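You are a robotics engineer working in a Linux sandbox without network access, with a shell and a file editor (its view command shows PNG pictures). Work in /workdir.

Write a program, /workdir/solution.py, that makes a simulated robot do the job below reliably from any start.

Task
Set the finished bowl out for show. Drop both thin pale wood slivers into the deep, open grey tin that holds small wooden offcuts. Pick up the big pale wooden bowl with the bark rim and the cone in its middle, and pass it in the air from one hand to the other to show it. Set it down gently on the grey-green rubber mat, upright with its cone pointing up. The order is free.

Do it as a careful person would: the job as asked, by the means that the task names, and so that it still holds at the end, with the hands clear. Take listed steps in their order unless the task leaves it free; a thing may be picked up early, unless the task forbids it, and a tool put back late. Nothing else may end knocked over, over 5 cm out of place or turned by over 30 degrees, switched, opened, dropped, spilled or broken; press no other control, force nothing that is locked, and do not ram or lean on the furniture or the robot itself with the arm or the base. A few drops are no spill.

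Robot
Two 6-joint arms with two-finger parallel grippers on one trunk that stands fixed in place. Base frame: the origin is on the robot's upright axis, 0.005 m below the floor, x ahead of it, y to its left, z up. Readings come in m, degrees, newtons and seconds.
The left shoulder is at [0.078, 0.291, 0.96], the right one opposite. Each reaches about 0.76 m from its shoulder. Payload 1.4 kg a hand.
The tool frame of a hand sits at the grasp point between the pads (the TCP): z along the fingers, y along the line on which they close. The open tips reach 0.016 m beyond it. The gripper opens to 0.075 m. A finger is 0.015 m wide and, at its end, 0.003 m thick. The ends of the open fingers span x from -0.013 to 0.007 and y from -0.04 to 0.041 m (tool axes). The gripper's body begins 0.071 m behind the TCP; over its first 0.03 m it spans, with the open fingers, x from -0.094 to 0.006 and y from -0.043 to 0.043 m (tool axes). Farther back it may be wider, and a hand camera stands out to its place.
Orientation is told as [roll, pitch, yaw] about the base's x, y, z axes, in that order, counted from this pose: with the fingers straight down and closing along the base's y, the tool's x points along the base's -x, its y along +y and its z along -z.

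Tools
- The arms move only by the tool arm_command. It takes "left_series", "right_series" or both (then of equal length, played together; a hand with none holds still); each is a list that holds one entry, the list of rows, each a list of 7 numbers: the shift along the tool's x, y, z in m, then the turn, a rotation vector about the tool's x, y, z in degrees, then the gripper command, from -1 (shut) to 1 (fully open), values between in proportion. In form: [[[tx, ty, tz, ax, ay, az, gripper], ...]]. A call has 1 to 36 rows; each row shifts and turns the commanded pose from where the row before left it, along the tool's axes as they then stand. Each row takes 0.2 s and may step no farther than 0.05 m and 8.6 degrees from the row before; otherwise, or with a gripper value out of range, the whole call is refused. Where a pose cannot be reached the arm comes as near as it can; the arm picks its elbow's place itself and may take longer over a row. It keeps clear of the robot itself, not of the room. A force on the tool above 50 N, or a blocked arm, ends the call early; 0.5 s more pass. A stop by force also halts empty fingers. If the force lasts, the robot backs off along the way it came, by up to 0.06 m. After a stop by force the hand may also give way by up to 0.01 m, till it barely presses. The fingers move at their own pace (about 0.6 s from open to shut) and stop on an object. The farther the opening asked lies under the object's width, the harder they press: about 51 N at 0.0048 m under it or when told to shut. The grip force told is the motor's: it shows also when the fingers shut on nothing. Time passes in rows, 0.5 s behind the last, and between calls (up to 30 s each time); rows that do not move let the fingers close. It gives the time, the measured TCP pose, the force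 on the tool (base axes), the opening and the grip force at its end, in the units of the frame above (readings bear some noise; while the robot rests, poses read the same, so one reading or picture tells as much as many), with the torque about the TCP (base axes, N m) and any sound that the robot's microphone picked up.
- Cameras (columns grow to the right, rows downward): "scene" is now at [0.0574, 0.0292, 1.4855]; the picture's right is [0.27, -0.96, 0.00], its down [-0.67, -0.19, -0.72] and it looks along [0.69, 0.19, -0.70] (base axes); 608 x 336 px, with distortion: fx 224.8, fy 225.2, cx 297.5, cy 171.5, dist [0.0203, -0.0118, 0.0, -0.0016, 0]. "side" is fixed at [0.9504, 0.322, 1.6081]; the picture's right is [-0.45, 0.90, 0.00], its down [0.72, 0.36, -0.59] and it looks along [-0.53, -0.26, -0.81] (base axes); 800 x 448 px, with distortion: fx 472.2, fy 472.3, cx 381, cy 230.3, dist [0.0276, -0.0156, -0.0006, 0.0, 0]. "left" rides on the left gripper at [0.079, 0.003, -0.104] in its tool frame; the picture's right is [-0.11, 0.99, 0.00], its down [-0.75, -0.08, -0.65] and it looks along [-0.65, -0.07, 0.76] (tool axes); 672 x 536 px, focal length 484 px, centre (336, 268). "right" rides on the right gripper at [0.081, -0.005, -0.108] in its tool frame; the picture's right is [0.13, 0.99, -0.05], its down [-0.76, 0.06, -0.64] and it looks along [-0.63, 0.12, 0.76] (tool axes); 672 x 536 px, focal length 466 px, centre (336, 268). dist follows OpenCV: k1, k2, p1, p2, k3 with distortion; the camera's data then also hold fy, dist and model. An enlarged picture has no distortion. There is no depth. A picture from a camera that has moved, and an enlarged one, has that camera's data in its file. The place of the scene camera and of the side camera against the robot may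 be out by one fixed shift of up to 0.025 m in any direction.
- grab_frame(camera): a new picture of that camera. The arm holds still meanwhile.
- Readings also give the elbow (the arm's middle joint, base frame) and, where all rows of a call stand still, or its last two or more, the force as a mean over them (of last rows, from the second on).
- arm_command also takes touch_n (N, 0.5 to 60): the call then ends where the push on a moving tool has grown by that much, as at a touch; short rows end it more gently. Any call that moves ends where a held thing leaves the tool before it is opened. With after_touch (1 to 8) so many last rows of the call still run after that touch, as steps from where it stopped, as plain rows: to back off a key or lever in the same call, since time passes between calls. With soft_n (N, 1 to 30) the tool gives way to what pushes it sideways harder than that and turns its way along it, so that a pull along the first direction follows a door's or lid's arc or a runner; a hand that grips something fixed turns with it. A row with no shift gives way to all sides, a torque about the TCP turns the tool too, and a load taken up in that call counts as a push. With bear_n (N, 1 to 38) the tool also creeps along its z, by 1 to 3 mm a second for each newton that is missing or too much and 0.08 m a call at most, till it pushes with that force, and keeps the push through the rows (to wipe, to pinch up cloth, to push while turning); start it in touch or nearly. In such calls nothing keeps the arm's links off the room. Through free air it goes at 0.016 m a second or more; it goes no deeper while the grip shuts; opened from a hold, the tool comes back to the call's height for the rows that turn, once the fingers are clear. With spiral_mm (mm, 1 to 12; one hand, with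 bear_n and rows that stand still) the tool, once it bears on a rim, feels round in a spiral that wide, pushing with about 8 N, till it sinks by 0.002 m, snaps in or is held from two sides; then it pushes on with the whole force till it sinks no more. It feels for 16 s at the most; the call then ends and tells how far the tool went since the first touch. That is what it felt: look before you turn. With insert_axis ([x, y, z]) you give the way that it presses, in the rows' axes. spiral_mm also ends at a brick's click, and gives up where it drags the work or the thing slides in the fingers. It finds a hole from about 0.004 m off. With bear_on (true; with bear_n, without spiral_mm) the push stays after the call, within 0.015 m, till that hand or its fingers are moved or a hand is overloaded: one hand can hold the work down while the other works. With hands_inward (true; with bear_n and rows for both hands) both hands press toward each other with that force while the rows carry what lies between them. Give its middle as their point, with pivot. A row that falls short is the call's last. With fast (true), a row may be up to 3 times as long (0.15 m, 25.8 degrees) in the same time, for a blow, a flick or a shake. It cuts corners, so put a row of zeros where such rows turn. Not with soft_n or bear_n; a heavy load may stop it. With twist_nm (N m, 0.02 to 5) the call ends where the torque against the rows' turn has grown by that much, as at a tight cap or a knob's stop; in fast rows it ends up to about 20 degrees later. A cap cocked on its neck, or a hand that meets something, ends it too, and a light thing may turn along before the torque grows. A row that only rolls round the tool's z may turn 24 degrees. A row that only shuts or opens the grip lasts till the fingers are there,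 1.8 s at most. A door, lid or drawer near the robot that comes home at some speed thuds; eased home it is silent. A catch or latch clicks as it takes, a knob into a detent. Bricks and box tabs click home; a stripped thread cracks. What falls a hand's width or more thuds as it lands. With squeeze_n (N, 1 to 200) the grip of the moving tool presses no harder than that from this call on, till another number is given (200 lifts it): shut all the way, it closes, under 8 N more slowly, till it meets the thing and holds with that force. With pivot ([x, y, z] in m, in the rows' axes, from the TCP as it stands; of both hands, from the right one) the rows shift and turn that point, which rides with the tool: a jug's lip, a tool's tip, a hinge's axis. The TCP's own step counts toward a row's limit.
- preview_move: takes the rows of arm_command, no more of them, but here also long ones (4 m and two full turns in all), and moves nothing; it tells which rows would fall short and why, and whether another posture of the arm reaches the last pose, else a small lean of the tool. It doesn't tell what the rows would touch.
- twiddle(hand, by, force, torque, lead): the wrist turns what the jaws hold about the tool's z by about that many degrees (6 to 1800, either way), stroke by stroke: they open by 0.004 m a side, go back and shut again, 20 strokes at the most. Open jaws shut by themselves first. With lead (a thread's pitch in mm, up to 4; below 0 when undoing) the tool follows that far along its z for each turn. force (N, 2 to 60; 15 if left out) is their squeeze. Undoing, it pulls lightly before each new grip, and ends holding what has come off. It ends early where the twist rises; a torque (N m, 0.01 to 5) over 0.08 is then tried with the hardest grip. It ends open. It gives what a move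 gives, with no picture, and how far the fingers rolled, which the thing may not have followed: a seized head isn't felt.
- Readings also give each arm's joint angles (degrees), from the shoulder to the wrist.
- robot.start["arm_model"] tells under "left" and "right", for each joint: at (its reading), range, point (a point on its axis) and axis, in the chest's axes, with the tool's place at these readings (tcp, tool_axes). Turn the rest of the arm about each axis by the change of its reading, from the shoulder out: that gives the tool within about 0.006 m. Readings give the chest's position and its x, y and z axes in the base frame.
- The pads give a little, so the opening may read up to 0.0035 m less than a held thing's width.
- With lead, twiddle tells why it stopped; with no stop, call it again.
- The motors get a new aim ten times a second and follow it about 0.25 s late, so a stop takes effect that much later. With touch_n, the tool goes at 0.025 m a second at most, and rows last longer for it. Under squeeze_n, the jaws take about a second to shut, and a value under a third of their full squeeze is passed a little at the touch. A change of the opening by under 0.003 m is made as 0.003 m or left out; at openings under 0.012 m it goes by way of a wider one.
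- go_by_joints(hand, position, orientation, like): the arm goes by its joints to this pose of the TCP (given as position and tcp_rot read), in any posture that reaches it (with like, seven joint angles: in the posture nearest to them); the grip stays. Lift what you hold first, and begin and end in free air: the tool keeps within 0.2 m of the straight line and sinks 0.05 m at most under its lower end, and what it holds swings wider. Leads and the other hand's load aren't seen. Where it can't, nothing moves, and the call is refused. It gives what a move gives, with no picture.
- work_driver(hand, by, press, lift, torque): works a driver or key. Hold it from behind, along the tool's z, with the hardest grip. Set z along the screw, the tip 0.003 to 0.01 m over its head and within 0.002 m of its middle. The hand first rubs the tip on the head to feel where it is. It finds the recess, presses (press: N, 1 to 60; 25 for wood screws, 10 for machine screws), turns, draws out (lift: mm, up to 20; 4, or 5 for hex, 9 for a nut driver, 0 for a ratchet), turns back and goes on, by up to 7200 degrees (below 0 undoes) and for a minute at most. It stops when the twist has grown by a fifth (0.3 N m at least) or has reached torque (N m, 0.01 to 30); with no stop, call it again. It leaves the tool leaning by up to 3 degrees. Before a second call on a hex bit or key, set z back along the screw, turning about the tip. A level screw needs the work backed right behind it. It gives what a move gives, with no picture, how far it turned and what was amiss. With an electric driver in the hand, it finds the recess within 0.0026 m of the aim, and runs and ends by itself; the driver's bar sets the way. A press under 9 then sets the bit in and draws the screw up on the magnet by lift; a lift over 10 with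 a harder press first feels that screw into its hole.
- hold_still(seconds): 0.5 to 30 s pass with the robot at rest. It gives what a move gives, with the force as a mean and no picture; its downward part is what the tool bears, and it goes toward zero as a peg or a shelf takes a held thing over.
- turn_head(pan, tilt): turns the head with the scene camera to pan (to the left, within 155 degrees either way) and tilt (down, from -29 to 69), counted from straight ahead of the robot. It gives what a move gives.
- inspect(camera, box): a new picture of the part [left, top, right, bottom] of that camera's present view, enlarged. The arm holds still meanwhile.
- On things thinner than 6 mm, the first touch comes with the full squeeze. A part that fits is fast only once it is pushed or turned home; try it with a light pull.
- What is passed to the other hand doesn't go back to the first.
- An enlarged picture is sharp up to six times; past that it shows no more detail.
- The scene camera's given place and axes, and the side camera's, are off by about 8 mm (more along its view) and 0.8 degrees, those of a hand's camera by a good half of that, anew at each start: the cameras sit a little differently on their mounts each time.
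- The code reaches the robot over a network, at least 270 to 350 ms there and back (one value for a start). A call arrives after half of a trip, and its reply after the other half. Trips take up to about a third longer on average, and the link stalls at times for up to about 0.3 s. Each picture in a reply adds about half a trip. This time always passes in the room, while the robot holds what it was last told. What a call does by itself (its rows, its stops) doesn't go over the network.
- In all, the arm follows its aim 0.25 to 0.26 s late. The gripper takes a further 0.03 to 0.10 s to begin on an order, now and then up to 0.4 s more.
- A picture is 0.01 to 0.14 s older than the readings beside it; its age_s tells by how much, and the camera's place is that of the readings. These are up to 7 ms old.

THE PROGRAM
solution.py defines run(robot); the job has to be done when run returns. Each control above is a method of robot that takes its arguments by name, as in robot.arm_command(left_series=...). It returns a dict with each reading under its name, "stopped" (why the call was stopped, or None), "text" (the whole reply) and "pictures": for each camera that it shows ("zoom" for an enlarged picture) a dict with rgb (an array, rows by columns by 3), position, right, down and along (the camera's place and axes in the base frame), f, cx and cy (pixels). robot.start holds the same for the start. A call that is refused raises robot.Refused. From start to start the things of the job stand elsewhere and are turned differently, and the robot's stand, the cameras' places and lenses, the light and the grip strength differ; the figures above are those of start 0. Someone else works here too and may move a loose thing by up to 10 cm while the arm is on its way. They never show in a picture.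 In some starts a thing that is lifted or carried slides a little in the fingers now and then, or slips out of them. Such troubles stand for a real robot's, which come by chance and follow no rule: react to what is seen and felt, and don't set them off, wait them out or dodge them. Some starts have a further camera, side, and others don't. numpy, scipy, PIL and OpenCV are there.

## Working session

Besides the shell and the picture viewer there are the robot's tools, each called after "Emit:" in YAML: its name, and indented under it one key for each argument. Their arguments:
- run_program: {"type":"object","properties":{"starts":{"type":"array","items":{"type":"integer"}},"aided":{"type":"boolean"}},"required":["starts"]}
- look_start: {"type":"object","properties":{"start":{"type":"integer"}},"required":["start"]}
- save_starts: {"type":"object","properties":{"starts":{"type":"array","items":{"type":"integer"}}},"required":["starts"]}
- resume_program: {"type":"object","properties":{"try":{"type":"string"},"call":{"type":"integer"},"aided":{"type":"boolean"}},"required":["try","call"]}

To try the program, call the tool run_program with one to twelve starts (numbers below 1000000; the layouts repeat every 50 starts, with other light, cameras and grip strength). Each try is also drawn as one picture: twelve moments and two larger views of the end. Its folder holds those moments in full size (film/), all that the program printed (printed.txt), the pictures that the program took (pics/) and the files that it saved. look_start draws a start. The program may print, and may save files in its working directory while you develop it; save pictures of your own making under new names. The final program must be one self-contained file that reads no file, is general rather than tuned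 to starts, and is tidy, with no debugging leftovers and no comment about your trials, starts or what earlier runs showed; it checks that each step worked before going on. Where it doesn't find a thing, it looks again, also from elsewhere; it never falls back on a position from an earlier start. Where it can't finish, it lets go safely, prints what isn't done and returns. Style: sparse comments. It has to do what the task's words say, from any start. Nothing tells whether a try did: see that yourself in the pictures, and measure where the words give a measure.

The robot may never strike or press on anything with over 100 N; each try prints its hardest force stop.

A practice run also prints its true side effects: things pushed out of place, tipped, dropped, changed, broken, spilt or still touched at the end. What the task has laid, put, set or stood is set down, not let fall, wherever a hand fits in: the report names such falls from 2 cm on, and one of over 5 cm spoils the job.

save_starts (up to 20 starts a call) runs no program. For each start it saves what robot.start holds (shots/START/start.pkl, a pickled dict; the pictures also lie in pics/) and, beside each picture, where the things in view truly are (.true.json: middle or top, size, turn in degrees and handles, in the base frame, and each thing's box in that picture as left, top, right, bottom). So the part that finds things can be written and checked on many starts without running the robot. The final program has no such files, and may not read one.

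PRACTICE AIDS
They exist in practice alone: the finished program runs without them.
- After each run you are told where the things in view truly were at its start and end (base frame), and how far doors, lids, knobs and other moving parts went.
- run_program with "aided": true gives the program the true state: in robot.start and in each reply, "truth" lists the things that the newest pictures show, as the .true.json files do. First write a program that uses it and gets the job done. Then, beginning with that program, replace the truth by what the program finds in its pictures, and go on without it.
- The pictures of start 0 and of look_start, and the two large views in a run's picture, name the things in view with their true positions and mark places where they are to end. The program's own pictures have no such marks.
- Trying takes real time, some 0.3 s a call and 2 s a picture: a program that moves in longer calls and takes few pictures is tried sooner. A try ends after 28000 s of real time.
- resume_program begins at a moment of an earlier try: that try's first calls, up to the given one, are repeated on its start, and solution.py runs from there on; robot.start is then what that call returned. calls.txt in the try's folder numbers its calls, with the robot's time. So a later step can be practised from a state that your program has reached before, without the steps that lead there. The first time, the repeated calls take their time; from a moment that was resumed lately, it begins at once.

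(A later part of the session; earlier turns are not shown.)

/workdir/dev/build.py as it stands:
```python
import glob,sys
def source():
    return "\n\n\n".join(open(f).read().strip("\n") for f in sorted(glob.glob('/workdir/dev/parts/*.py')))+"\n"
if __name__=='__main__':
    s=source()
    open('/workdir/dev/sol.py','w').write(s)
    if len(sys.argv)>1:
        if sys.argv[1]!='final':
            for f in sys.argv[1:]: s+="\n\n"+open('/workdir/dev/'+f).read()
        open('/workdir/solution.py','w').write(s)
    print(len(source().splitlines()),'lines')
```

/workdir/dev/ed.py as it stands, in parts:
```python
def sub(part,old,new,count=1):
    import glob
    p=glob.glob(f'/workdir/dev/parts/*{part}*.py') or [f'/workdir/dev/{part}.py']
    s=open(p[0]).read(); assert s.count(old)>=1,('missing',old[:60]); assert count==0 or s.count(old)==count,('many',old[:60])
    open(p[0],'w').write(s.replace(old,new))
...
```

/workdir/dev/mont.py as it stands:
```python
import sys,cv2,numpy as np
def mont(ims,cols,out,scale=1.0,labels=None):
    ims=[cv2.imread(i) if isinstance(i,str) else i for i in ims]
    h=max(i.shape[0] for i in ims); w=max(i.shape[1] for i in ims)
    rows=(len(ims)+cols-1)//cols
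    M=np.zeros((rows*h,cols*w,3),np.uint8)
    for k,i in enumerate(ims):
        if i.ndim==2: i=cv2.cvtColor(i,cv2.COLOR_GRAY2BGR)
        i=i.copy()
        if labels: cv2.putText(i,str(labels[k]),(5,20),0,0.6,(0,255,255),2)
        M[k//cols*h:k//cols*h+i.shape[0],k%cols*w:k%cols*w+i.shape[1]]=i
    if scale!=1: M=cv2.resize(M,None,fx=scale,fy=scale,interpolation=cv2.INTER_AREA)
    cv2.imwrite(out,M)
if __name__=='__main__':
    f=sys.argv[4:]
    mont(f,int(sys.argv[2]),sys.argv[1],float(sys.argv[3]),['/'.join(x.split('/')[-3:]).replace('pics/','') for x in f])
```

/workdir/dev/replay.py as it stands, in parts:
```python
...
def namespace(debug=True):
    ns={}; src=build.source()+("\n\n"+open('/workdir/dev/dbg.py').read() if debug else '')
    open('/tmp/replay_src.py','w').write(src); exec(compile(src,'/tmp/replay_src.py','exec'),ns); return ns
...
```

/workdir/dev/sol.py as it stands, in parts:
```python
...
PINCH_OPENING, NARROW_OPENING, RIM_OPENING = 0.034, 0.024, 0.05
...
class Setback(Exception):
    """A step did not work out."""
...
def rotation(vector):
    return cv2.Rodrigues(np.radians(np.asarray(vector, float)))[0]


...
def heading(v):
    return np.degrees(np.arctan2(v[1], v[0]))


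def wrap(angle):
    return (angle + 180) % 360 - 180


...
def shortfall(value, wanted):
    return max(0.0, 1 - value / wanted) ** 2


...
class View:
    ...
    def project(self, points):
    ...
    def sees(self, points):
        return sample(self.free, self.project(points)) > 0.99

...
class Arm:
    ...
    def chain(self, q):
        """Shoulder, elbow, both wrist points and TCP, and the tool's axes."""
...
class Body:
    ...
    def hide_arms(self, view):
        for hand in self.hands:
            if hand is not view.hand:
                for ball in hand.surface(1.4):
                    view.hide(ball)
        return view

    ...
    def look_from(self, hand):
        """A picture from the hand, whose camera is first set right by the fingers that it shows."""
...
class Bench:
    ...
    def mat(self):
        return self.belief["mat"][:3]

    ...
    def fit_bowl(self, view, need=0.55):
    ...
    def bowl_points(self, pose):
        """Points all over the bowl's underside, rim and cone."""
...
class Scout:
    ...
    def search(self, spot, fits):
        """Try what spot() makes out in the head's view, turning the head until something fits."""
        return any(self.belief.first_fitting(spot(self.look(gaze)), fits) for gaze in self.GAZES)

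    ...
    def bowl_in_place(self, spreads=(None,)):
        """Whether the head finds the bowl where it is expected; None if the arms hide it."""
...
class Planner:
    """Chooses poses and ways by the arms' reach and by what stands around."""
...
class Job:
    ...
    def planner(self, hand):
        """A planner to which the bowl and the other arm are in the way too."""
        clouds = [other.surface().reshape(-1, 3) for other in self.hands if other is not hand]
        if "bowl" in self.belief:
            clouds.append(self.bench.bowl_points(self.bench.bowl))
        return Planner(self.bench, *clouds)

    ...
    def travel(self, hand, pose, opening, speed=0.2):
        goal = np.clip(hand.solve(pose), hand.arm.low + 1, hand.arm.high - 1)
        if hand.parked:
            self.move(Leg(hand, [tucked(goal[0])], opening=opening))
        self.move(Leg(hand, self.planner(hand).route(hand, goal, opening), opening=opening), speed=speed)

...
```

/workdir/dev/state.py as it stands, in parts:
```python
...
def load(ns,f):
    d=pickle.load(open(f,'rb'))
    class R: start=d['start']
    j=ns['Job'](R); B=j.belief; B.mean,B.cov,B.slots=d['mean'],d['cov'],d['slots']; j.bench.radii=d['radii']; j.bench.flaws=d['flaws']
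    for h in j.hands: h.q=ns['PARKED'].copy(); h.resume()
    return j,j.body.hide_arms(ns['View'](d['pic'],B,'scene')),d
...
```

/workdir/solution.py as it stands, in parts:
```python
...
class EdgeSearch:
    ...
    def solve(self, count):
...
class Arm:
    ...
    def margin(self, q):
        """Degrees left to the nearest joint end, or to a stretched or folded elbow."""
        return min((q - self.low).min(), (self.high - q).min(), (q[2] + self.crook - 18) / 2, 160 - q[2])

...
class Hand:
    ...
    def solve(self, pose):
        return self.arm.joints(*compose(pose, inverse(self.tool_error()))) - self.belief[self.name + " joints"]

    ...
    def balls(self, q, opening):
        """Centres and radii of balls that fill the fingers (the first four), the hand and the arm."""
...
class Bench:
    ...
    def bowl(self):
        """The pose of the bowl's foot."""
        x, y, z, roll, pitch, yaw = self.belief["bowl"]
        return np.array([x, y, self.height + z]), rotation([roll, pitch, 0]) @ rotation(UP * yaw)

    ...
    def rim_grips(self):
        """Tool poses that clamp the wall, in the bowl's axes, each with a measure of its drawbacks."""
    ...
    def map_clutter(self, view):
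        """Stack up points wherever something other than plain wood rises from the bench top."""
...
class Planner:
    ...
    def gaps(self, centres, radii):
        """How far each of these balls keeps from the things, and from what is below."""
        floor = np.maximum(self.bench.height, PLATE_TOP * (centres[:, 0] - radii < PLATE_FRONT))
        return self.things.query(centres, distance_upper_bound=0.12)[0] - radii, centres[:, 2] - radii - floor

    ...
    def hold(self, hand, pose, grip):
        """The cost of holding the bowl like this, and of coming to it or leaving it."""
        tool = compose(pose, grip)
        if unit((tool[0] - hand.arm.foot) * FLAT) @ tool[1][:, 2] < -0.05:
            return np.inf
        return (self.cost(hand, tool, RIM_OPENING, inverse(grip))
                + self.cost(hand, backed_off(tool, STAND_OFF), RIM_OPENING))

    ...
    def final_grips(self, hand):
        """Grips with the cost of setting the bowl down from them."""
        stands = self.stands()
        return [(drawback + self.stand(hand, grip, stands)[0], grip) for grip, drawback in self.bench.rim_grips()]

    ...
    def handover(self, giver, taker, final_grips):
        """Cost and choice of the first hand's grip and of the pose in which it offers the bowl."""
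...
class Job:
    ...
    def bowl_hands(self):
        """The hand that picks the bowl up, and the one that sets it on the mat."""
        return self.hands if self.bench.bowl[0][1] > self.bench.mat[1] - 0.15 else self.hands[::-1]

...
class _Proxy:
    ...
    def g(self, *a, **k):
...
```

```bash
cd /workdir/runs/029_start99 && grep -n "show_bowl" out.txt | head -2; awk '/show_bowl/{f=1} f' out.txt | sed 's/  */ /g' | cut -c1-150 | head -75; ls | grep bowl | tr '\n' ' '
```

```text
98: 77   132   show_bowl ()
 77 132 show_bowl ()
 77 132 survey ()
 81 138 fit bowl scene 0.97 [429 264 -1][0.2 0.0 0.3] true [422 261 3] tilt 0 yaw 94.0
 83 138 fit tin scene 0.97 err [9 1]
 85 138 fit mat scene 1.00 err [7 1 -2]
 85 138 pass_bowl ()
 85 138 handover -> (30.2,(([-0.088 0.074 0.061],R(z-40,x-130)),([0.438 0.073 0.813],R(z0,x-45)))) 0.2s
 85 138 pick_bowl (left,([-0.088 0.074 0.061],R(z-40,x-130)))
 85 138 grip_bowl (left,([-0.088 0.074 0.061],R(z-40,x-130)))
 85 138 travel (left,([0.293 0.376 0.914],R(z-40,x-130)),0.05)
 86 146 mv l [187 472 1072] e [-1 0 -1] [-0.2 0.0 0.1] q [-55 -20 100 78 90 -0] w50.0/0 F [0 1 1] 
 87 150 mv l [291 378 914] e [-1 2 0] [0.6 0.5 0.3] q [-55 11 131 49 28 -11] w50.0/0 F [0 1 1] 
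 88 150 fit bowl scene 0.97 [429 263 -1][0.2 0.0 0.4] true [422 261 3] tilt 0 yaw 94.0
 89 150 fit bowl left 0.94 [428 262 -0][0.2 0.2 0.4] true [422 261 2] tilt 0 yaw 94.0
 90 154 mv l [291 376 836] e [-1 2 -0] [0.5 0.1 0.0] q [-54 25 138 27 28 -9] w50.0/0 F [1 0 2] 
 91 154 fit bowl scene 0.98 [428 262 -0][0.3 0.1 0.4] true [422 261 2] tilt 0 yaw 94.0
 92 154 fit bowl left 0.89 [428 262 0][0.4 0.2 0.6] true [422 261 1] tilt 0 yaw 94.0
 93 158 NOTE arm_command {'left hand out of reach, approached as far as the arm can': "row 5 (row 5: the arm would meet the robot's body; short by 0.0
 94 159 recover (a move was cut short: left hand out of reach, approached as far as the arm can)
 94 159 let_go (left)
 94 159 withdraw (left)
 95 162 mv l [265 395 854] e [1 -2 1] [-0.5 -0.3 0.3] q [-61 24 133 45 30 -23] w50.0/0 F [2 -2 1] 
 95 162 park (left)
 96 166 mv l [153 495 1071] e [2 0 -3] [-0.6 0.3 -0.4] q [-65 -19 100 78 90 -0] w50.0/0 F [2 -1 -1] 
 96 166 let_go (right)
 96 166 let_go (left)
 96 166 let_go (right)
 96 166 let_go (left)
 96 166 let_go (right)
 96 166 survey ()
 99 166 fit bowl scene 0.98 [429 262 -0][0.3 -0.1 0.5] true [422 261 2] tilt 0 yaw 94.0
101 166 fit tin scene 0.97 err [9 0]
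103 166 fit mat scene 1.00 err [7 1 -0]
103 166 pass_bowl ()
103 166 handover -> (28.8,(([-0.086 0.074 0.060],R(z-40,x-130)),([0.438 0.073 0.815],R(z0,x-45)))) 0.2s
103 166 pick_bowl (left,([-0.086 0.074 0.060],R(z-40,x-130)))
103 166 grip_bowl (left,([-0.086 0.074 0.060],R(z-40,x-130)))
103 166 travel (left,([0.293 0.374 0.915],R(z-39,x-130)),0.05)
104 174 mv l [188 473 1072] e [0 1 -2] [-0.5 0.2 0.2] q [-53 -20 100 78 90 0] w50.0/0 F [-0 1 -1] 
105 178 mv l [294 376 915] e [0 2 0] [0.9 0.3 0.1] q [-53 9 133 46 29 -7] w50.0/0 F [-1 -4 2] 
106 178 fit bowl scene 0.99 [428 262 -0][0.4 -0.1 0.6] true [422 261 2] tilt 0 yaw 94.0
107 178 fit bowl left 0.96 [428 262 -0][0.3 -0.0 0.6] true [422 261 1] tilt 0 yaw 94.0
108 182 mv l [294 376 836] e [1 2 0] [0.7 0.1 -0.2] q [-54 24 138 26 29 -8] w50.0/0 F [-0 -1 2] 
109 182 fit bowl scene 0.97 [428 262 -0][0.3 -0.0 0.6] true [422 261 1] tilt 0 yaw 94.0
110 182 fit bowl left 0.91 [428 262 -0][0.5 0.0 0.7] true [422 261 1] tilt 0 yaw 94.0
111 186 mv l [342 336 808] e [1 2 4] [0.1 -0.8 -0.1] q [-40 29 146 -12 29 22] w50.0/0 F [-1 1 2] 
112 188 mv l [341 334 803] e [0 -1 -0] [-0.1 -0.1 -0.3] q [-39 30 146 -13 30 22] w50.0/0 F [-1 1 2] 
113 196 mv l [342 336 801] e [1 1 -3] [0.6 0.4 0.2] q [-39 30 146 -13 31 22] w10.0/49 F [-0 2 -0] W0.0/0.2
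113 196 carry (left,([0.428 0.262 0.793],R(z0,x1)))
114 201 mv l [340 336 843] e [-2 -0 -7] [0.4 1.5 0.4] q [-39 18 145 0 32 23] w10.0/49 F [1 -0 -7] W5.0/5.9
115 201 fit bowl scene 0.96 [424 262 38][-0.9 1.2 1.2] true [419 262 39] tilt 2 yaw 94.0
115 201 carry (left,([0.428 0.262 0.793],R(z0,x1)))
116 204 mv l [341 335 851] e [-1 -0 -3] [-0.7 0.9 0.2] q [-39 16 145 2 32 23] w10.0/49 F [-1 -0 -7] W5.9/5.9
117 204 fit bowl scene 0.96 [425 262 46][-0.8 1.0 1.0] true [420 262 47] tilt 2 yaw 94.0
117 204 carry (left,([0.438 0.073 0.815],R(z0,x-45)))
118 210 mv l [430 186 883] e [-0 2 6] [-0.5 0.4 0.5] q [-5 38 97 45 29 1] w10.0/49 F [-5 -3 -5] W5.9/5.4
119 210 fit bowl scene 0.95 [440 74 74][0.2 0.4 -44.1] true [433 74 75] tilt 1 yaw 49.0
119 210 grip_bowl (right,([0.079 -0.092 0.064],R(z130,x-140)),left)
119 210 travel (right,([0.429 -0.109 0.992],R(z86,x176)),0.05)
120 214 mv r [273 -280 1072] e [-2 1 -1] [0.1 0.1 0.2] q [6 -20 101 78 90 0] w50.1/0 F [0 -1 0] 
121 218 mv r [425 -108 990] e [-3 0 -2] [-0.4 0.0 0.1] q [6 27 91 47 29 25] w50.1/0 F [-3 1 -0] 
122 218 fit bowl scene 0.96 [440 74 73][0.2 0.2 -44.0] true [433 74 75] tilt 1 yaw 49.0
123 218 fit fingers FAILED right
123 218 fit bowl right 0.97 [441 75 73][0.3 0.0 -43.8] true [433 74 74] tilt 1 yaw 49.0
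124 222 mv r [431 -108 914] e [0 1 2] [-0.3 -0.7 0.1] q [6 33 99 30 28 25] w50.1/0 F [-0 0 1] 
125 222 fit bowl scene 0.96 [440 74 74][0.1 0.3 -43.9] true [433 74 74] tilt 1 yaw 49.0
126 222 fit bowl right 0.87 [441 75 73][0.5 0.0 -43.6] true [433 74 74] tilt 1 yaw 49.0
127 227 mv r [434 -46 885] e [-1 0 5] [0.8 -0.6 0.1] q [13 38 102 10 30 40] w50.1/0 F [-0 -1 1] 
128 228 mv r [433 -47 877] e [-2 -0 -2] [-0.0 0.4 -0.1] q [13 39 102 11 31 40] w50.1/0 F [-3 -1 1] 
129 232 mv r [433 -47 876] e [-2 0 -3] [-0.6 -0.9 0.7] q [14 39 102 11 31 38] w10.2/45 F [-4 -1 1] W0.0/-0.1
129 232 release_bowl (left)
130 235 mv l [431 186 881] e [1 3 2] [0.7 0.1 0.2] q [-5 38 97 45 30 1] w10.0/50 F [0 1 2] W0.0/0.3
130 235 mv r [433 -46 876] e [-2 1 -3] [-0.2 -1.4 1.1] q [14 39 102 11 31 37] w10.1/45 F [-0 -2 -4] W5.9/5.6
131 239 mv l [431 186 880] e [0 2 1] [0.7 -0.1 -0.0] q [-5 39 97 45 30 1] w49.3/0 F [-3 -0 1] 
131 239 withdraw (left)
o011_004_bowl.jpg o042_017_bowl.jpg o071_030_bowl.jpg o081_035_bowl.jpg o088_039_bowl.jpg o089_040_bowl.jpg o091_041_bowl.jpg o092_042_bowl.jpg o099_043_bowl.jpg o106_047_bowl.jpg o107_048_bowl.jpg o109_049_bowl.jpg o110_050_bowl.jpg o115_051_bowl.jpg o117_052_bowl.jpg o119_053_bowl.jpg o122_054_bowl.jpg o123_055_bowl.jpg o125_056_bowl.jpg o126_057_bowl.jpg o134_058_bowl.jpg o137_060_bowl.jpg o140_062_bowl.jpg o147_063_bowl.jpg 
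```

```bash
cd /workdir/dev && cat state.py; ls states | tr '\n' ' '; ls ../runs/029_start99/*.pkl; grep NOTE ../runs/029_start99/out.txt; grep -h "handover ->" ../runs/0{12,13,14,15,16,17,18,19,20,25}_*/out.txt 2>/dev/null| sed 's/.*-> (\([^,]*\),.*/\1/' | sort -n | tr '\n' ' '; echo; grep -l "meet the robot" ../runs/*/out.txt
```

```text
"""state(run): the job as it was at the end of the first survey, with the overview picture."""
import replay,os,pickle,glob,sys,io,contextlib
import numpy as np
def make(run):
    ns=replay.namespace(False); r=replay.Replay(run); j=ns['Job'](r)
    la=j.body.look_around
    def look(*a):
        if j.body.overview is not None and r.rec[r.i+1][0]!='grab_frame': return j.body.overview
        return la(*a)
    j.body.look_around=look
    j.take_bearings(); j.scout.find_tin(); j.scout.find_standing_bowl()
    nxt=[x[2] for x in r.rec[r.i+1:] if x[0]=='grab_frame'][0]
    B=j.belief
    pickle.dump(dict(mean=B.mean,cov=B.cov,slots=B.slots,radii=j.bench.radii,flaws=j.bench.flaws,pic=nxt['pictures']['scene'],truth=nxt.get('truth'),start={k:v for k,v in r.start.items() if k!='pictures'}),open(f'/workdir/dev/states/{run}.pkl','wb'))
def load(ns,f):
    d=pickle.load(open(f,'rb'))
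    class R: start=d['start']
    j=ns['Job'](R); B=j.belief; B.mean,B.cov,B.slots=d['mean'],d['cov'],d['slots']; j.bench.radii=d['radii']; j.bench.flaws=d['flaws']
    for h in j.hands: h.q=ns['PARKED'].copy(); h.resume()
    return j,j.body.hide_arms(ns['View'](d['pic'],B,'scene')),d
def files():
    import re
    return sorted(glob.glob('/workdir/dev/states/*.pkl'),key=lambda f:int(re.search(r'start(\d+)',f).group(1)))
if __name__=='__main__':
    os.makedirs('states',exist_ok=True)
    for run in [os.path.basename(d) for p in sys.argv[1:] for d in glob.glob(f'/workdir/runs/{p}*')]:
        if os.path.exists(f'states/{run}.pkl'): continue
        try: make(run)
        except BaseException as e: print(run,repr(e))
012_start10.pkl 012_start11.pkl 012_start12.pkl 012_start5.pkl 012_start6.pkl 012_start7.pkl 012_start8.pkl 012_start9.pkl 013_start18.pkl 013_start20.pkl 013_start26.pkl 013_start28.pkl 013_start35.pkl 013_start36.pkl 013_start37.pkl 013_start5.pkl 015_start13.pkl 015_start14.pkl 015_start15.pkl 015_start16.pkl 015_start17.pkl 015_start19.pkl 015_start21.pkl 015_start22.pkl 015_start23.pkl 015_start39.pkl 017_start24.pkl 017_start25.pkl 017_start27.pkl 017_start29.pkl 017_start30.pkl 017_start31.pkl ../runs/029_start99/rec.pkl
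../runs/029_start99/state014.pkl
../runs/029_start99/state045.pkl
../runs/029_start99/state074.pkl
../runs/029_start99/state084.pkl
../runs/029_start99/state102.pkl
../runs/029_start99/state150.pkl
 93   158           NOTE arm_command {'left hand out of reach, approached as far as the arm can': "row 5 (row 5: the arm would meet the robot's body; short by 0.009 m and 0.0 degrees)"}
0.124 0.158 0.215 0.386 0.392 0.448 0.463 0.481 0.568 0.65 0.7 0.702 0.78 0.797 0.804 0.815 0.837 0.838 0.839 0.846 0.875 0.89 0.892 0.9 0.905 0.929 0.966 0.97 0.972 0.996 0.997 0.997 1 1.01 1.02 1.05 1.05 1.06 1.07 1.08 1.09 1.11 1.13 1.15 1.16 1.17 1.17 1.2 1.2 1.26 1.46 1.46 1.5 1.54 1.69 1.84 2.05 2.07 2.08 2.14 2.18 2.22 2.25 2.27 2.33 2.34 2.39 2.6 2.67 3.25 3.27 3.3 4.3 4.32 4.84 4.86 4.96 5.19 5.76 18.4 18.5 
../runs/029_start99/out.txt
```

```bash
cd /workdir/dev && cp final_028.py ../solution.py && cat > hb.py <<'E'
import sys,replay,state,numpy as np
np.set_printoptions(suppress=True,precision=2,linewidth=200)
ns=replay.namespace(False); g=ns
j,view,d=state.load(ns,sys.argv[1]); j.bench.map_clutter(view)
P=ns['Planner'](j.bench); giver,taker=j.bowl_hands()
print('bowl',j.bench.bowl[0],'mat',j.bench.mat,'flaws',j.bench.flaws, 'range',giver.arm.low,giver.arm.high)
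for hand in (giver,taker):
  rows=[]
  for grip,dr in j.bench.rim_grips():
    tool=g['compose'](j.bench.bowl,grip); c=P.hold(hand,j.bench.bowl,grip)
    if c<np.inf:
        out=[]
        for t in (tool,g['backed_off'](tool,0.07)):
            q=hand.solve(t); ce,ra=hand.balls(q,0.05); th,fl=P.gaps(ce,ra)
            out.append(f'q{q.round().astype(int)} m{hand.arm.margin(q):.0f} th{min(th.min(),.2)*1000:.0f} fl{fl[4:].min()*1000:.0f}@{fl[4:].argmin()+4}')
        rows.append((c+dr,f"{hand.name} a{g['heading'](grip[0]):.0f} up{tool[1][2,1]:.0f} dr{dr:.1f} c{c:.1f} "+' | '.join(out)))
  for r in sorted(rows)[:12]: print(r[1])
fg=P.final_grips(taker); print(sorted(round(c,1) for c,_ in fg)[:12]); print(P.handover(giver,taker,fg)[0])
E
python hb.py ../runs/029_start99/state084.pkl; grep -l "handover -> (18" ../runs/0{12,13,15,17,19,20,25}_*/out.txt
```

```text
bowl [0.43 0.26 0.74] mat [ 0.45 -0.12  0.75] flaws [248. 250. 252. 254.] range [-148.  -88.    2.  -88.    2. -118.] [173. 118. 175.  88. 178. 118.]
left a-130 up1 dr3.9 c24.2 q[ 49  47 104  50 150  22] m28 th200 fl31@9 | q[ 58  49  94  72 146  38] m16 th200 fl-19@12
left a140 up-1 dr0.5 c28.8 q[-41  32 144 -10  28  18] m16 th17 fl29@8 | q[-54  27 136  29  28 -12] m24 th58 fl-22@12
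left a-140 up1 dr0.5 c30.5 q[ 49  39 124  22 152   2] m26 th200 fl26@9 | q[ 60  38 115  51 150  24] m28 th200 fl-24@12
left a-150 up1 dr0.2 c36.8 q[ 48  33 141 -10 151 -21] m19 th200 fl21@9 | q[ 61  28 135  26 152   6] m25 th200 fl-29@12
left a150 up-1 dr0.4 c38.4 q[-38  32 159 -45  34  41] m1 th68 fl6@15 | q[-55  17 156   0  27   9] m4 th200 fl-25@12
left a120 up-1 dr0.8 c49.4 q[-39  47 107  47  29 -22] m27 th-34 fl34@8 | q[-49  48  97  71  33 -39] m17 th-18 fl66@8
left a130 up-1 dr0.6 c54.5 q[-40  38 126  20  27  -3] m25 th-29 fl30@8 | q[-52  37 117  51  30 -27] m28 th12 fl-20@12
left a-160 up1 dr0.1 c258.4 q[ 46  32 156 -41 145 -41] m4 th200 fl-55@11 | q[ 62  18 153  -1 152 -13] m7 th200 fl-87@9
right a-80 up1 dr1.3 c0.1 q[32 74 51 22 34 46] m9 th37 fl36@9 | q[26 66 58 31 31 36] m13 th66 fl68@9
right a-90 up1 dr5.4 c0.0 q[33 60 81 -5 42 59] m25 th200 fl39@9 | q[27 50 91  0 37 52] m30 th200 fl71@9
right a-120 up-1 dr11.6 c0.0 q[ 61  46 119 -45  90 -85] m33 th200 fl32@16 | q[ 61  33 136 -49  91 -85] m24 th200 fl27@15
right a-120 up1 dr11.6 c0.0 q[ 47  48 117 -44  78  88] m30 th200 fl34@9 | q[ 45  35 134 -47  76  87] m26 th200 fl66@9
right a-100 up-1 dr13.8 c0.0 q[  47   46  117  -38   61 -103] m15 th200 fl36@8 | q[  42   33  131  -38   56 -106] m12 th200 fl68@8
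right a-100 up1 dr13.8 c0.0 q[ 37  54  98 -24  52  71] m33 th200 fl36@9 | q[ 31  43 111 -23  47  66] m40 th200 fl68@9
right a-110 up-1 dr20.7 c0.0 q[ 54  47 118 -44  76 -93] m25 th200 fl31@8 | q[ 52  34 135 -47  73 -95] m23 th200 fl63@8
right a-110 up1 dr20.7 c0.0 q[ 42  52 107 -36  65  80] m38 th200 fl31@9 | q[ 37  39 123 -38  61  78] m37 th200 fl63@9
right a-130 up1 dr3.9 c22.9 q[ 54  48 119 -46  93  96] m22 th200 fl31@9 | q[ 55  35 136 -50  94  96] m22 th200 fl-19@12
right a-130 up-1 dr3.9 c25.1 q[ 68  49 113 -40 105 -78] m40 th200 fl-6@15 | q[ 70  36 130 -43 107 -76] m30 th200 fl-11@11
right a-140 up1 dr0.5 c29.5 q[ 60  50 115 -43 107 104] m14 th200 fl26@9 | q[ 64  37 132 -46 110 105] m13 th200 fl-24@12
right a-150 up1 dr0.2 c60.6 q[ 66  53 108 -35 121 112] m6 th200 fl-17@15 | q[ 71  41 123 -36 125 116] m2 th200 fl-29@12
[np.float64(0.4), np.float64(0.4), np.float64(0.4), np.float64(0.5), np.float64(0.7), np.float64(0.7), np.float64(0.8), np.float64(0.8), np.float64(0.8), np.float64(0.8), np.float64(1.1), np.float64(1.1)]
30.263796349025363
../runs/015_start17/out.txt
../runs/020_start67/out.txt
```

```bash
cd /workdir/dev && cat > both.py <<'E'
import sys,replay,state,numpy as np,glob,time,re
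g=replay.namespace(False)
files=state.files()+[sorted(glob.glob(d+'/state*.pkl'))[-2] for d in sorted(glob.glob('../runs/029*')+glob.glob('../runs/025_start8[2-4]')+glob.glob('../runs/019_start5[0-4]'))]
out=[]
for f in files:
    j,view,d=state.load(g,f); j.bench.map_clutter(view)
    P=g['Planner'](j.bench); a,b=j.hands; t=time.process_time()
    r=[P.handover(x,y,P.final_grips(y))[0] for x,y in ((a,b),(b,a))]
    out.append(f"{re.search(r'start(\d+)',f).group(1)}: {r[0]:.1f}/{r[1]:.1f} {time.process_time()-t:.0f}s")
print(' | '.join(out))
E
time python both.py
cat > mk.py <<'E'
import sys,replay,state,numpy as np,json,cv2
from mont import mont
g=replay.namespace(False)
j,view,d=state.load(g,'../runs/029_start99/state084.pkl'); h=j.hands[0]
grip=[x for x,_ in j.bench.rim_grips() if abs(g['heading'](x[0])+130)<3 and x[1][2,1]>0][0]
h.q=h.solve(g['shifted'](g['backed_off'](g['compose'](j.bench.bowl,grip),0.07),0.08*g['UP'])); print(h.q)
p=json.load(open('../runs/028_start99/pics/106_zoom.json')); print(p)
E
python mk.py
```

```text
5: 1.4/0.6 3s | 5: 1.4/0.6 3s | 6: 0.4/0.4 1s | 7: 1.1/1.5 1s | 8: 0.7/7.1 1s | 9: 0.6/0.2 1s | 10: 1.1/1.5 2s | 11: 0.9/1.1 2s | 12: 1.1/1.3 3s | 13: 3.8/1.2 4s | 14: 1.2/1.2 2s | 15: 0.1/0.0 3s | 16: 1.2/1.0 3s | 17: 17.7/8.4 2s | 18: 4.8/0.4 2s | 19: 0.9/5.9 1s | 20: 1.0/1.5 2s | 21: 0.5/0.7 1s | 22: 2.1/0.3 2s | 23: 2.2/1.2 3s | 24: 1.0/1.2 3s | 25: 2.4/2.3 4s | 26: 0.9/1.5 1s | 27: 1.0/1.1 2s | 28: 1.2/inf 1s | 29: 2.7/2.4 4s | 30: 1.5/0.2 5s | 31: 0.2/0.2 1s | 35: 2.8/1.4 2s | 36: 1.3/inf 2s | 37: 2.2/1.2 4s | 39: 1.5/1.3 3s | 50: 1.2/1.2 2s | 51: 1.8/0.2 5s | 52: 0.6/0.3 1s | 53: 2.2/0.2 2s | 54: 2.5/2.1 3s | 82: 0.9/0.4 2s | 83: 5.2/2.1 6s | 84: 3.3/3.6 3s | 99: 28.8/1.9 3s
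[ 58.48339231  39.36905418  89.58200622  85.74319114 145.87602095
  37.56894964]
{'position': [0.0454, 0.0146, 1.4666], 'right': [0.1576, -0.9875, 0.0], 'down': [-0.8085, -0.129, -0.5742], 'along': [0.567, 0.0905, -0.8187], 'f': 669.9, 'cx': 476.3, 'cy': 114.9, 'age_s': 0.073}
real	1m46.698s
user	1m46.471s
sys	0m0.212s
```

```bash
cd /workdir/dev && cat > mk.py <<'E'
import sys,replay,state,numpy as np,json,cv2,pickle,glob,os
from mont import mont
g=replay.namespace(False)
def draw(j,p,rgb):
    v=j.body.hide_arms(g['View']({**p,'rgb':rgb},j.belief,'scene'))
    im=np.ascontiguousarray(rgb[...,::-1]); cs,_=cv2.findContours((v.free<.5).astype(np.uint8),cv2.RETR_LIST,cv2.CHAIN_APPROX_NONE); cv2.drawContours(im,cs,-1,(0,255,255),1)
    for h in j.hands:
        uv=np.clip(v.project(h.arm.chain(h.q)[0]),-5000,5000).astype(np.int32); cv2.polylines(im,[uv],False,(0,0,255),1)
    return v,im
j,view,d=state.load(g,'../runs/029_start99/state084.pkl'); h=j.hands[0]
grip=[x for x,_ in j.bench.rim_grips() if abs(g['heading'](x[0])+130)<3 and x[1][2,1]>0][0]
h.q=h.solve(g['shifted'](g['backed_off'](g['compose'](j.bench.bowl,grip),0.07),0.08*g['UP']))
p=json.load(open('../runs/028_start99/pics/106_zoom.json'))
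v,im=draw(j,p,cv2.imread('../runs/028_start99/pics/106_zoom.png')[...,::-1].copy()); print(v.sees(j.bench.bowl_points(j.bench.bowl)).mean())
ims=[im]
for run in ('029_start99','025_start73','025_start80'):
    rec=replay.load(run,1)
    class R: start=rec[0][2]
    j=g['Job'](R); p=R.start['pictures']['scene']; ims.append(draw(j,p,p['rgb'])[1])
mont(ims,2,'/tmp/a.png')
E
python mk.py
```

```text
0.346031746031746
```

View /tmp/a.png

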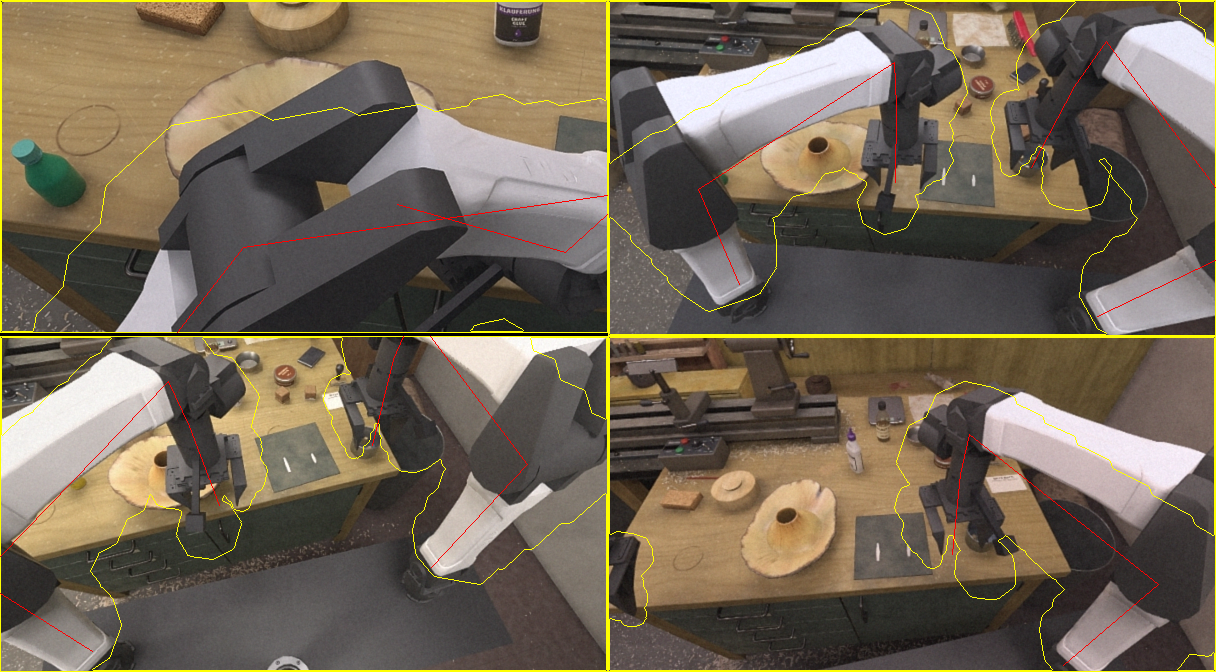

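```bash
cd /workdir/dev && ls parts; grep -c "" parts/*; grep -ln "def balls" parts/*; grep -ln "def rim_grips" parts/*; cat ed.py; echo; echo "hand fits failed:"; cat ../runs/0{15,17,19,20,25}_*/out.txt | grep -cE "fit bowl (left|right) FAILED";  cat ../runs/0{15,17,19,20,25}_*/out.txt | grep -cE "fit bowl (left|right) [01]"; cat which.py | head -20
```

```text
10_head.py
20_view.py
30_arm.py
35_body.py
40_bench.py
50_scout.py
60_planner.py
70_job.py
parts/10_head.py:152
parts/20_view.py:230
parts/30_arm.py:157
parts/35_body.py:109
parts/40_bench.py:405
parts/50_scout.py:109
parts/60_planner.py:151
parts/70_job.py:362
parts/30_arm.py
parts/40_bench.py
def sub(part,old,new,count=1):
    import glob
    p=glob.glob(f'/workdir/dev/parts/*{part}*.py') or [f'/workdir/dev/{part}.py']
    s=open(p[0]).read(); assert s.count(old)>=1,('missing',old[:60]); assert count==0 or s.count(old)==count,('many',old[:60])
    open(p[0],'w').write(s.replace(old,new))
def between(part,a,b,new):
    import glob
    p=glob.glob(f'/workdir/dev/parts/*{part}*.py')[0]
    s=open(p).read(); i=s.index(a); j=s.index(b,i+1) if b else len(s)
    open(p,'w').write(s[:i]+new+s[j:])

hand fits failed:
0
246
_SCEN='AB'
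```

```bash
cd /workdir/dev && PYTHONPATH=. python - <<'E'
from ed import sub
sub('30_arm','''        links = np.vstack([motor, np.linspace(points[2], points[1], 7), np.linspace(points[1], points[0], 6)[1:4]])
''','''        crook = points[2] + 0.85 * rotation(-self.arm.crook * across) @ (points[1] - points[2])
        links = np.vstack([motor, np.linspace(points[2], crook, 6), np.linspace(points[1], points[0], 6)[:4]])
''')
sub('40_bench','''        self.clutter = np.zeros((0, 3))
''','''        self.clutter, self.tried_grips = np.zeros((0, 3)), []
''')
sub('40_bench','''.min(initial=180), 30)
''','''.min(initial=180), 30)
            drawback += 3 * sum(shortfall(abs(wrap(heading(grip[0]) - angle)), 45) for grip in self.tried_grips)
''')
sub('70_job','''        """The hand that picks the bowl up, and the one that sets it on the mat."""
''','''        """The hand on the bowl's side, and the one on the mat's."""
''')
sub('70_job','''        self.standing = False
        self.travel(hand, outlook or ready, RIM_OPENING)
''','''        self.standing = False
        self.bench.tried_grips.append(grip)
        self.travel(hand, outlook or ready, RIM_OPENING)
''')
sub('70_job','''            elif self.scout.bowl_in_place() is False:
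                raise Setback("the bowl no longer stands where it stood")
            self.bench.fit_bowl(self.body.look_from(hand))
''','''            in_place = bool(holder) or self.scout.bowl_in_place()
            if in_place is False or not (self.bench.fit_bowl(self.body.look_from(hand)) or in_place):
                raise Setback("the bowl is not seen where it stood")
''')
sub('70_job','''        planner, (giver, taker) = Planner(self.bench), self.bowl_hands()
        final_grips = planner.final_grips(taker)
        plan = planner.handover(giver, taker, final_grips)[1]
        if not plan:
''','''        planner, plans = Planner(self.bench), []
        for crossing, (giver, taker) in zip((0, 3), itertools.permutations(self.bowl_hands())):
            final_grips = planner.final_grips(taker)
            cost, plan = planner.handover(giver, taker, final_grips)
            plans.append((cost + crossing, plan, giver, taker, final_grips))
        _, plan, giver, taker, final_grips = min(plans, key=first)
        if not plan:
''')
E
python mk.py
```

```text
0.07301587301587302
```

View /tmp/a.png

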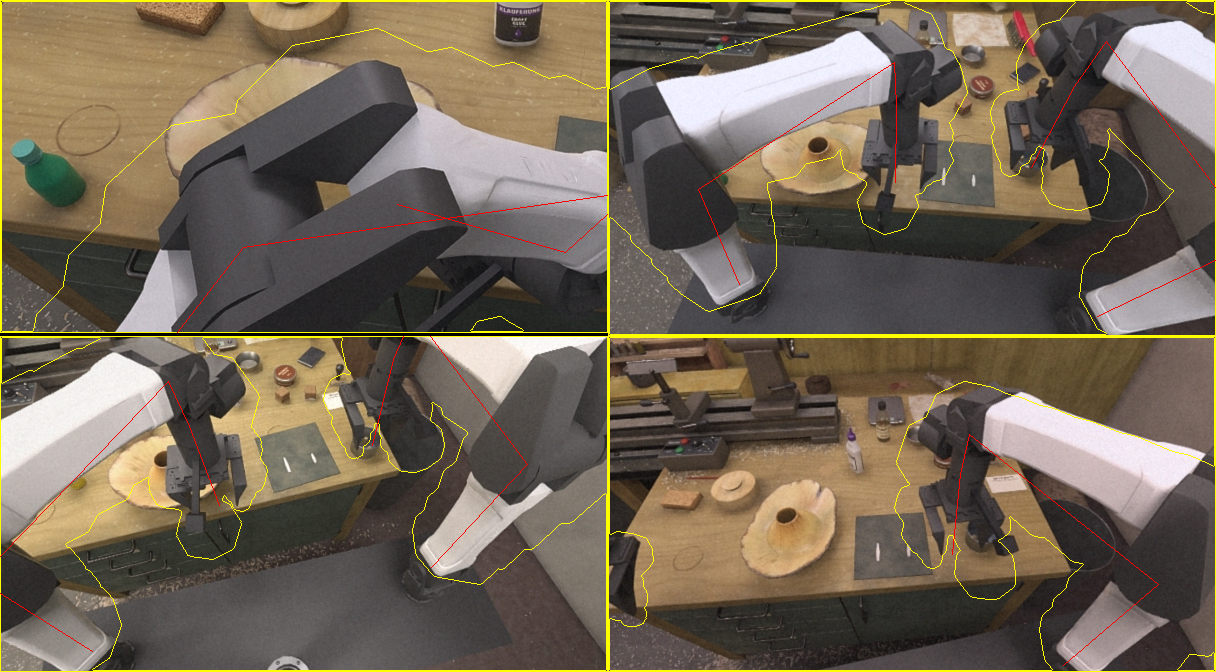

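```bash
cd /workdir/dev && PYTHONPATH=. python - <<'E'
from ed import sub
sub('40_bench','''drawback += 3 * sum(shortfall(abs(wrap(heading(grip[0]) - angle)), 45) for grip in self.tried_grips)
''','''drawback += sum(shortfall(abs(wrap(heading(grip[0]) - angle)), 45) for grip in self.tried_grips) ** 3
''')
E
cat > rev.py <<'E'
_handover = Planner.handover
def _prefer_right(self, giver, taker, fg):
    c, p = _handover(self, giver, taker, fg)
    return c + 7 * (giver.name == 'left'), p
Planner.handover = _prefer_right
E
python build.py dbg.py rev.py
```

```text
1695 lines
```

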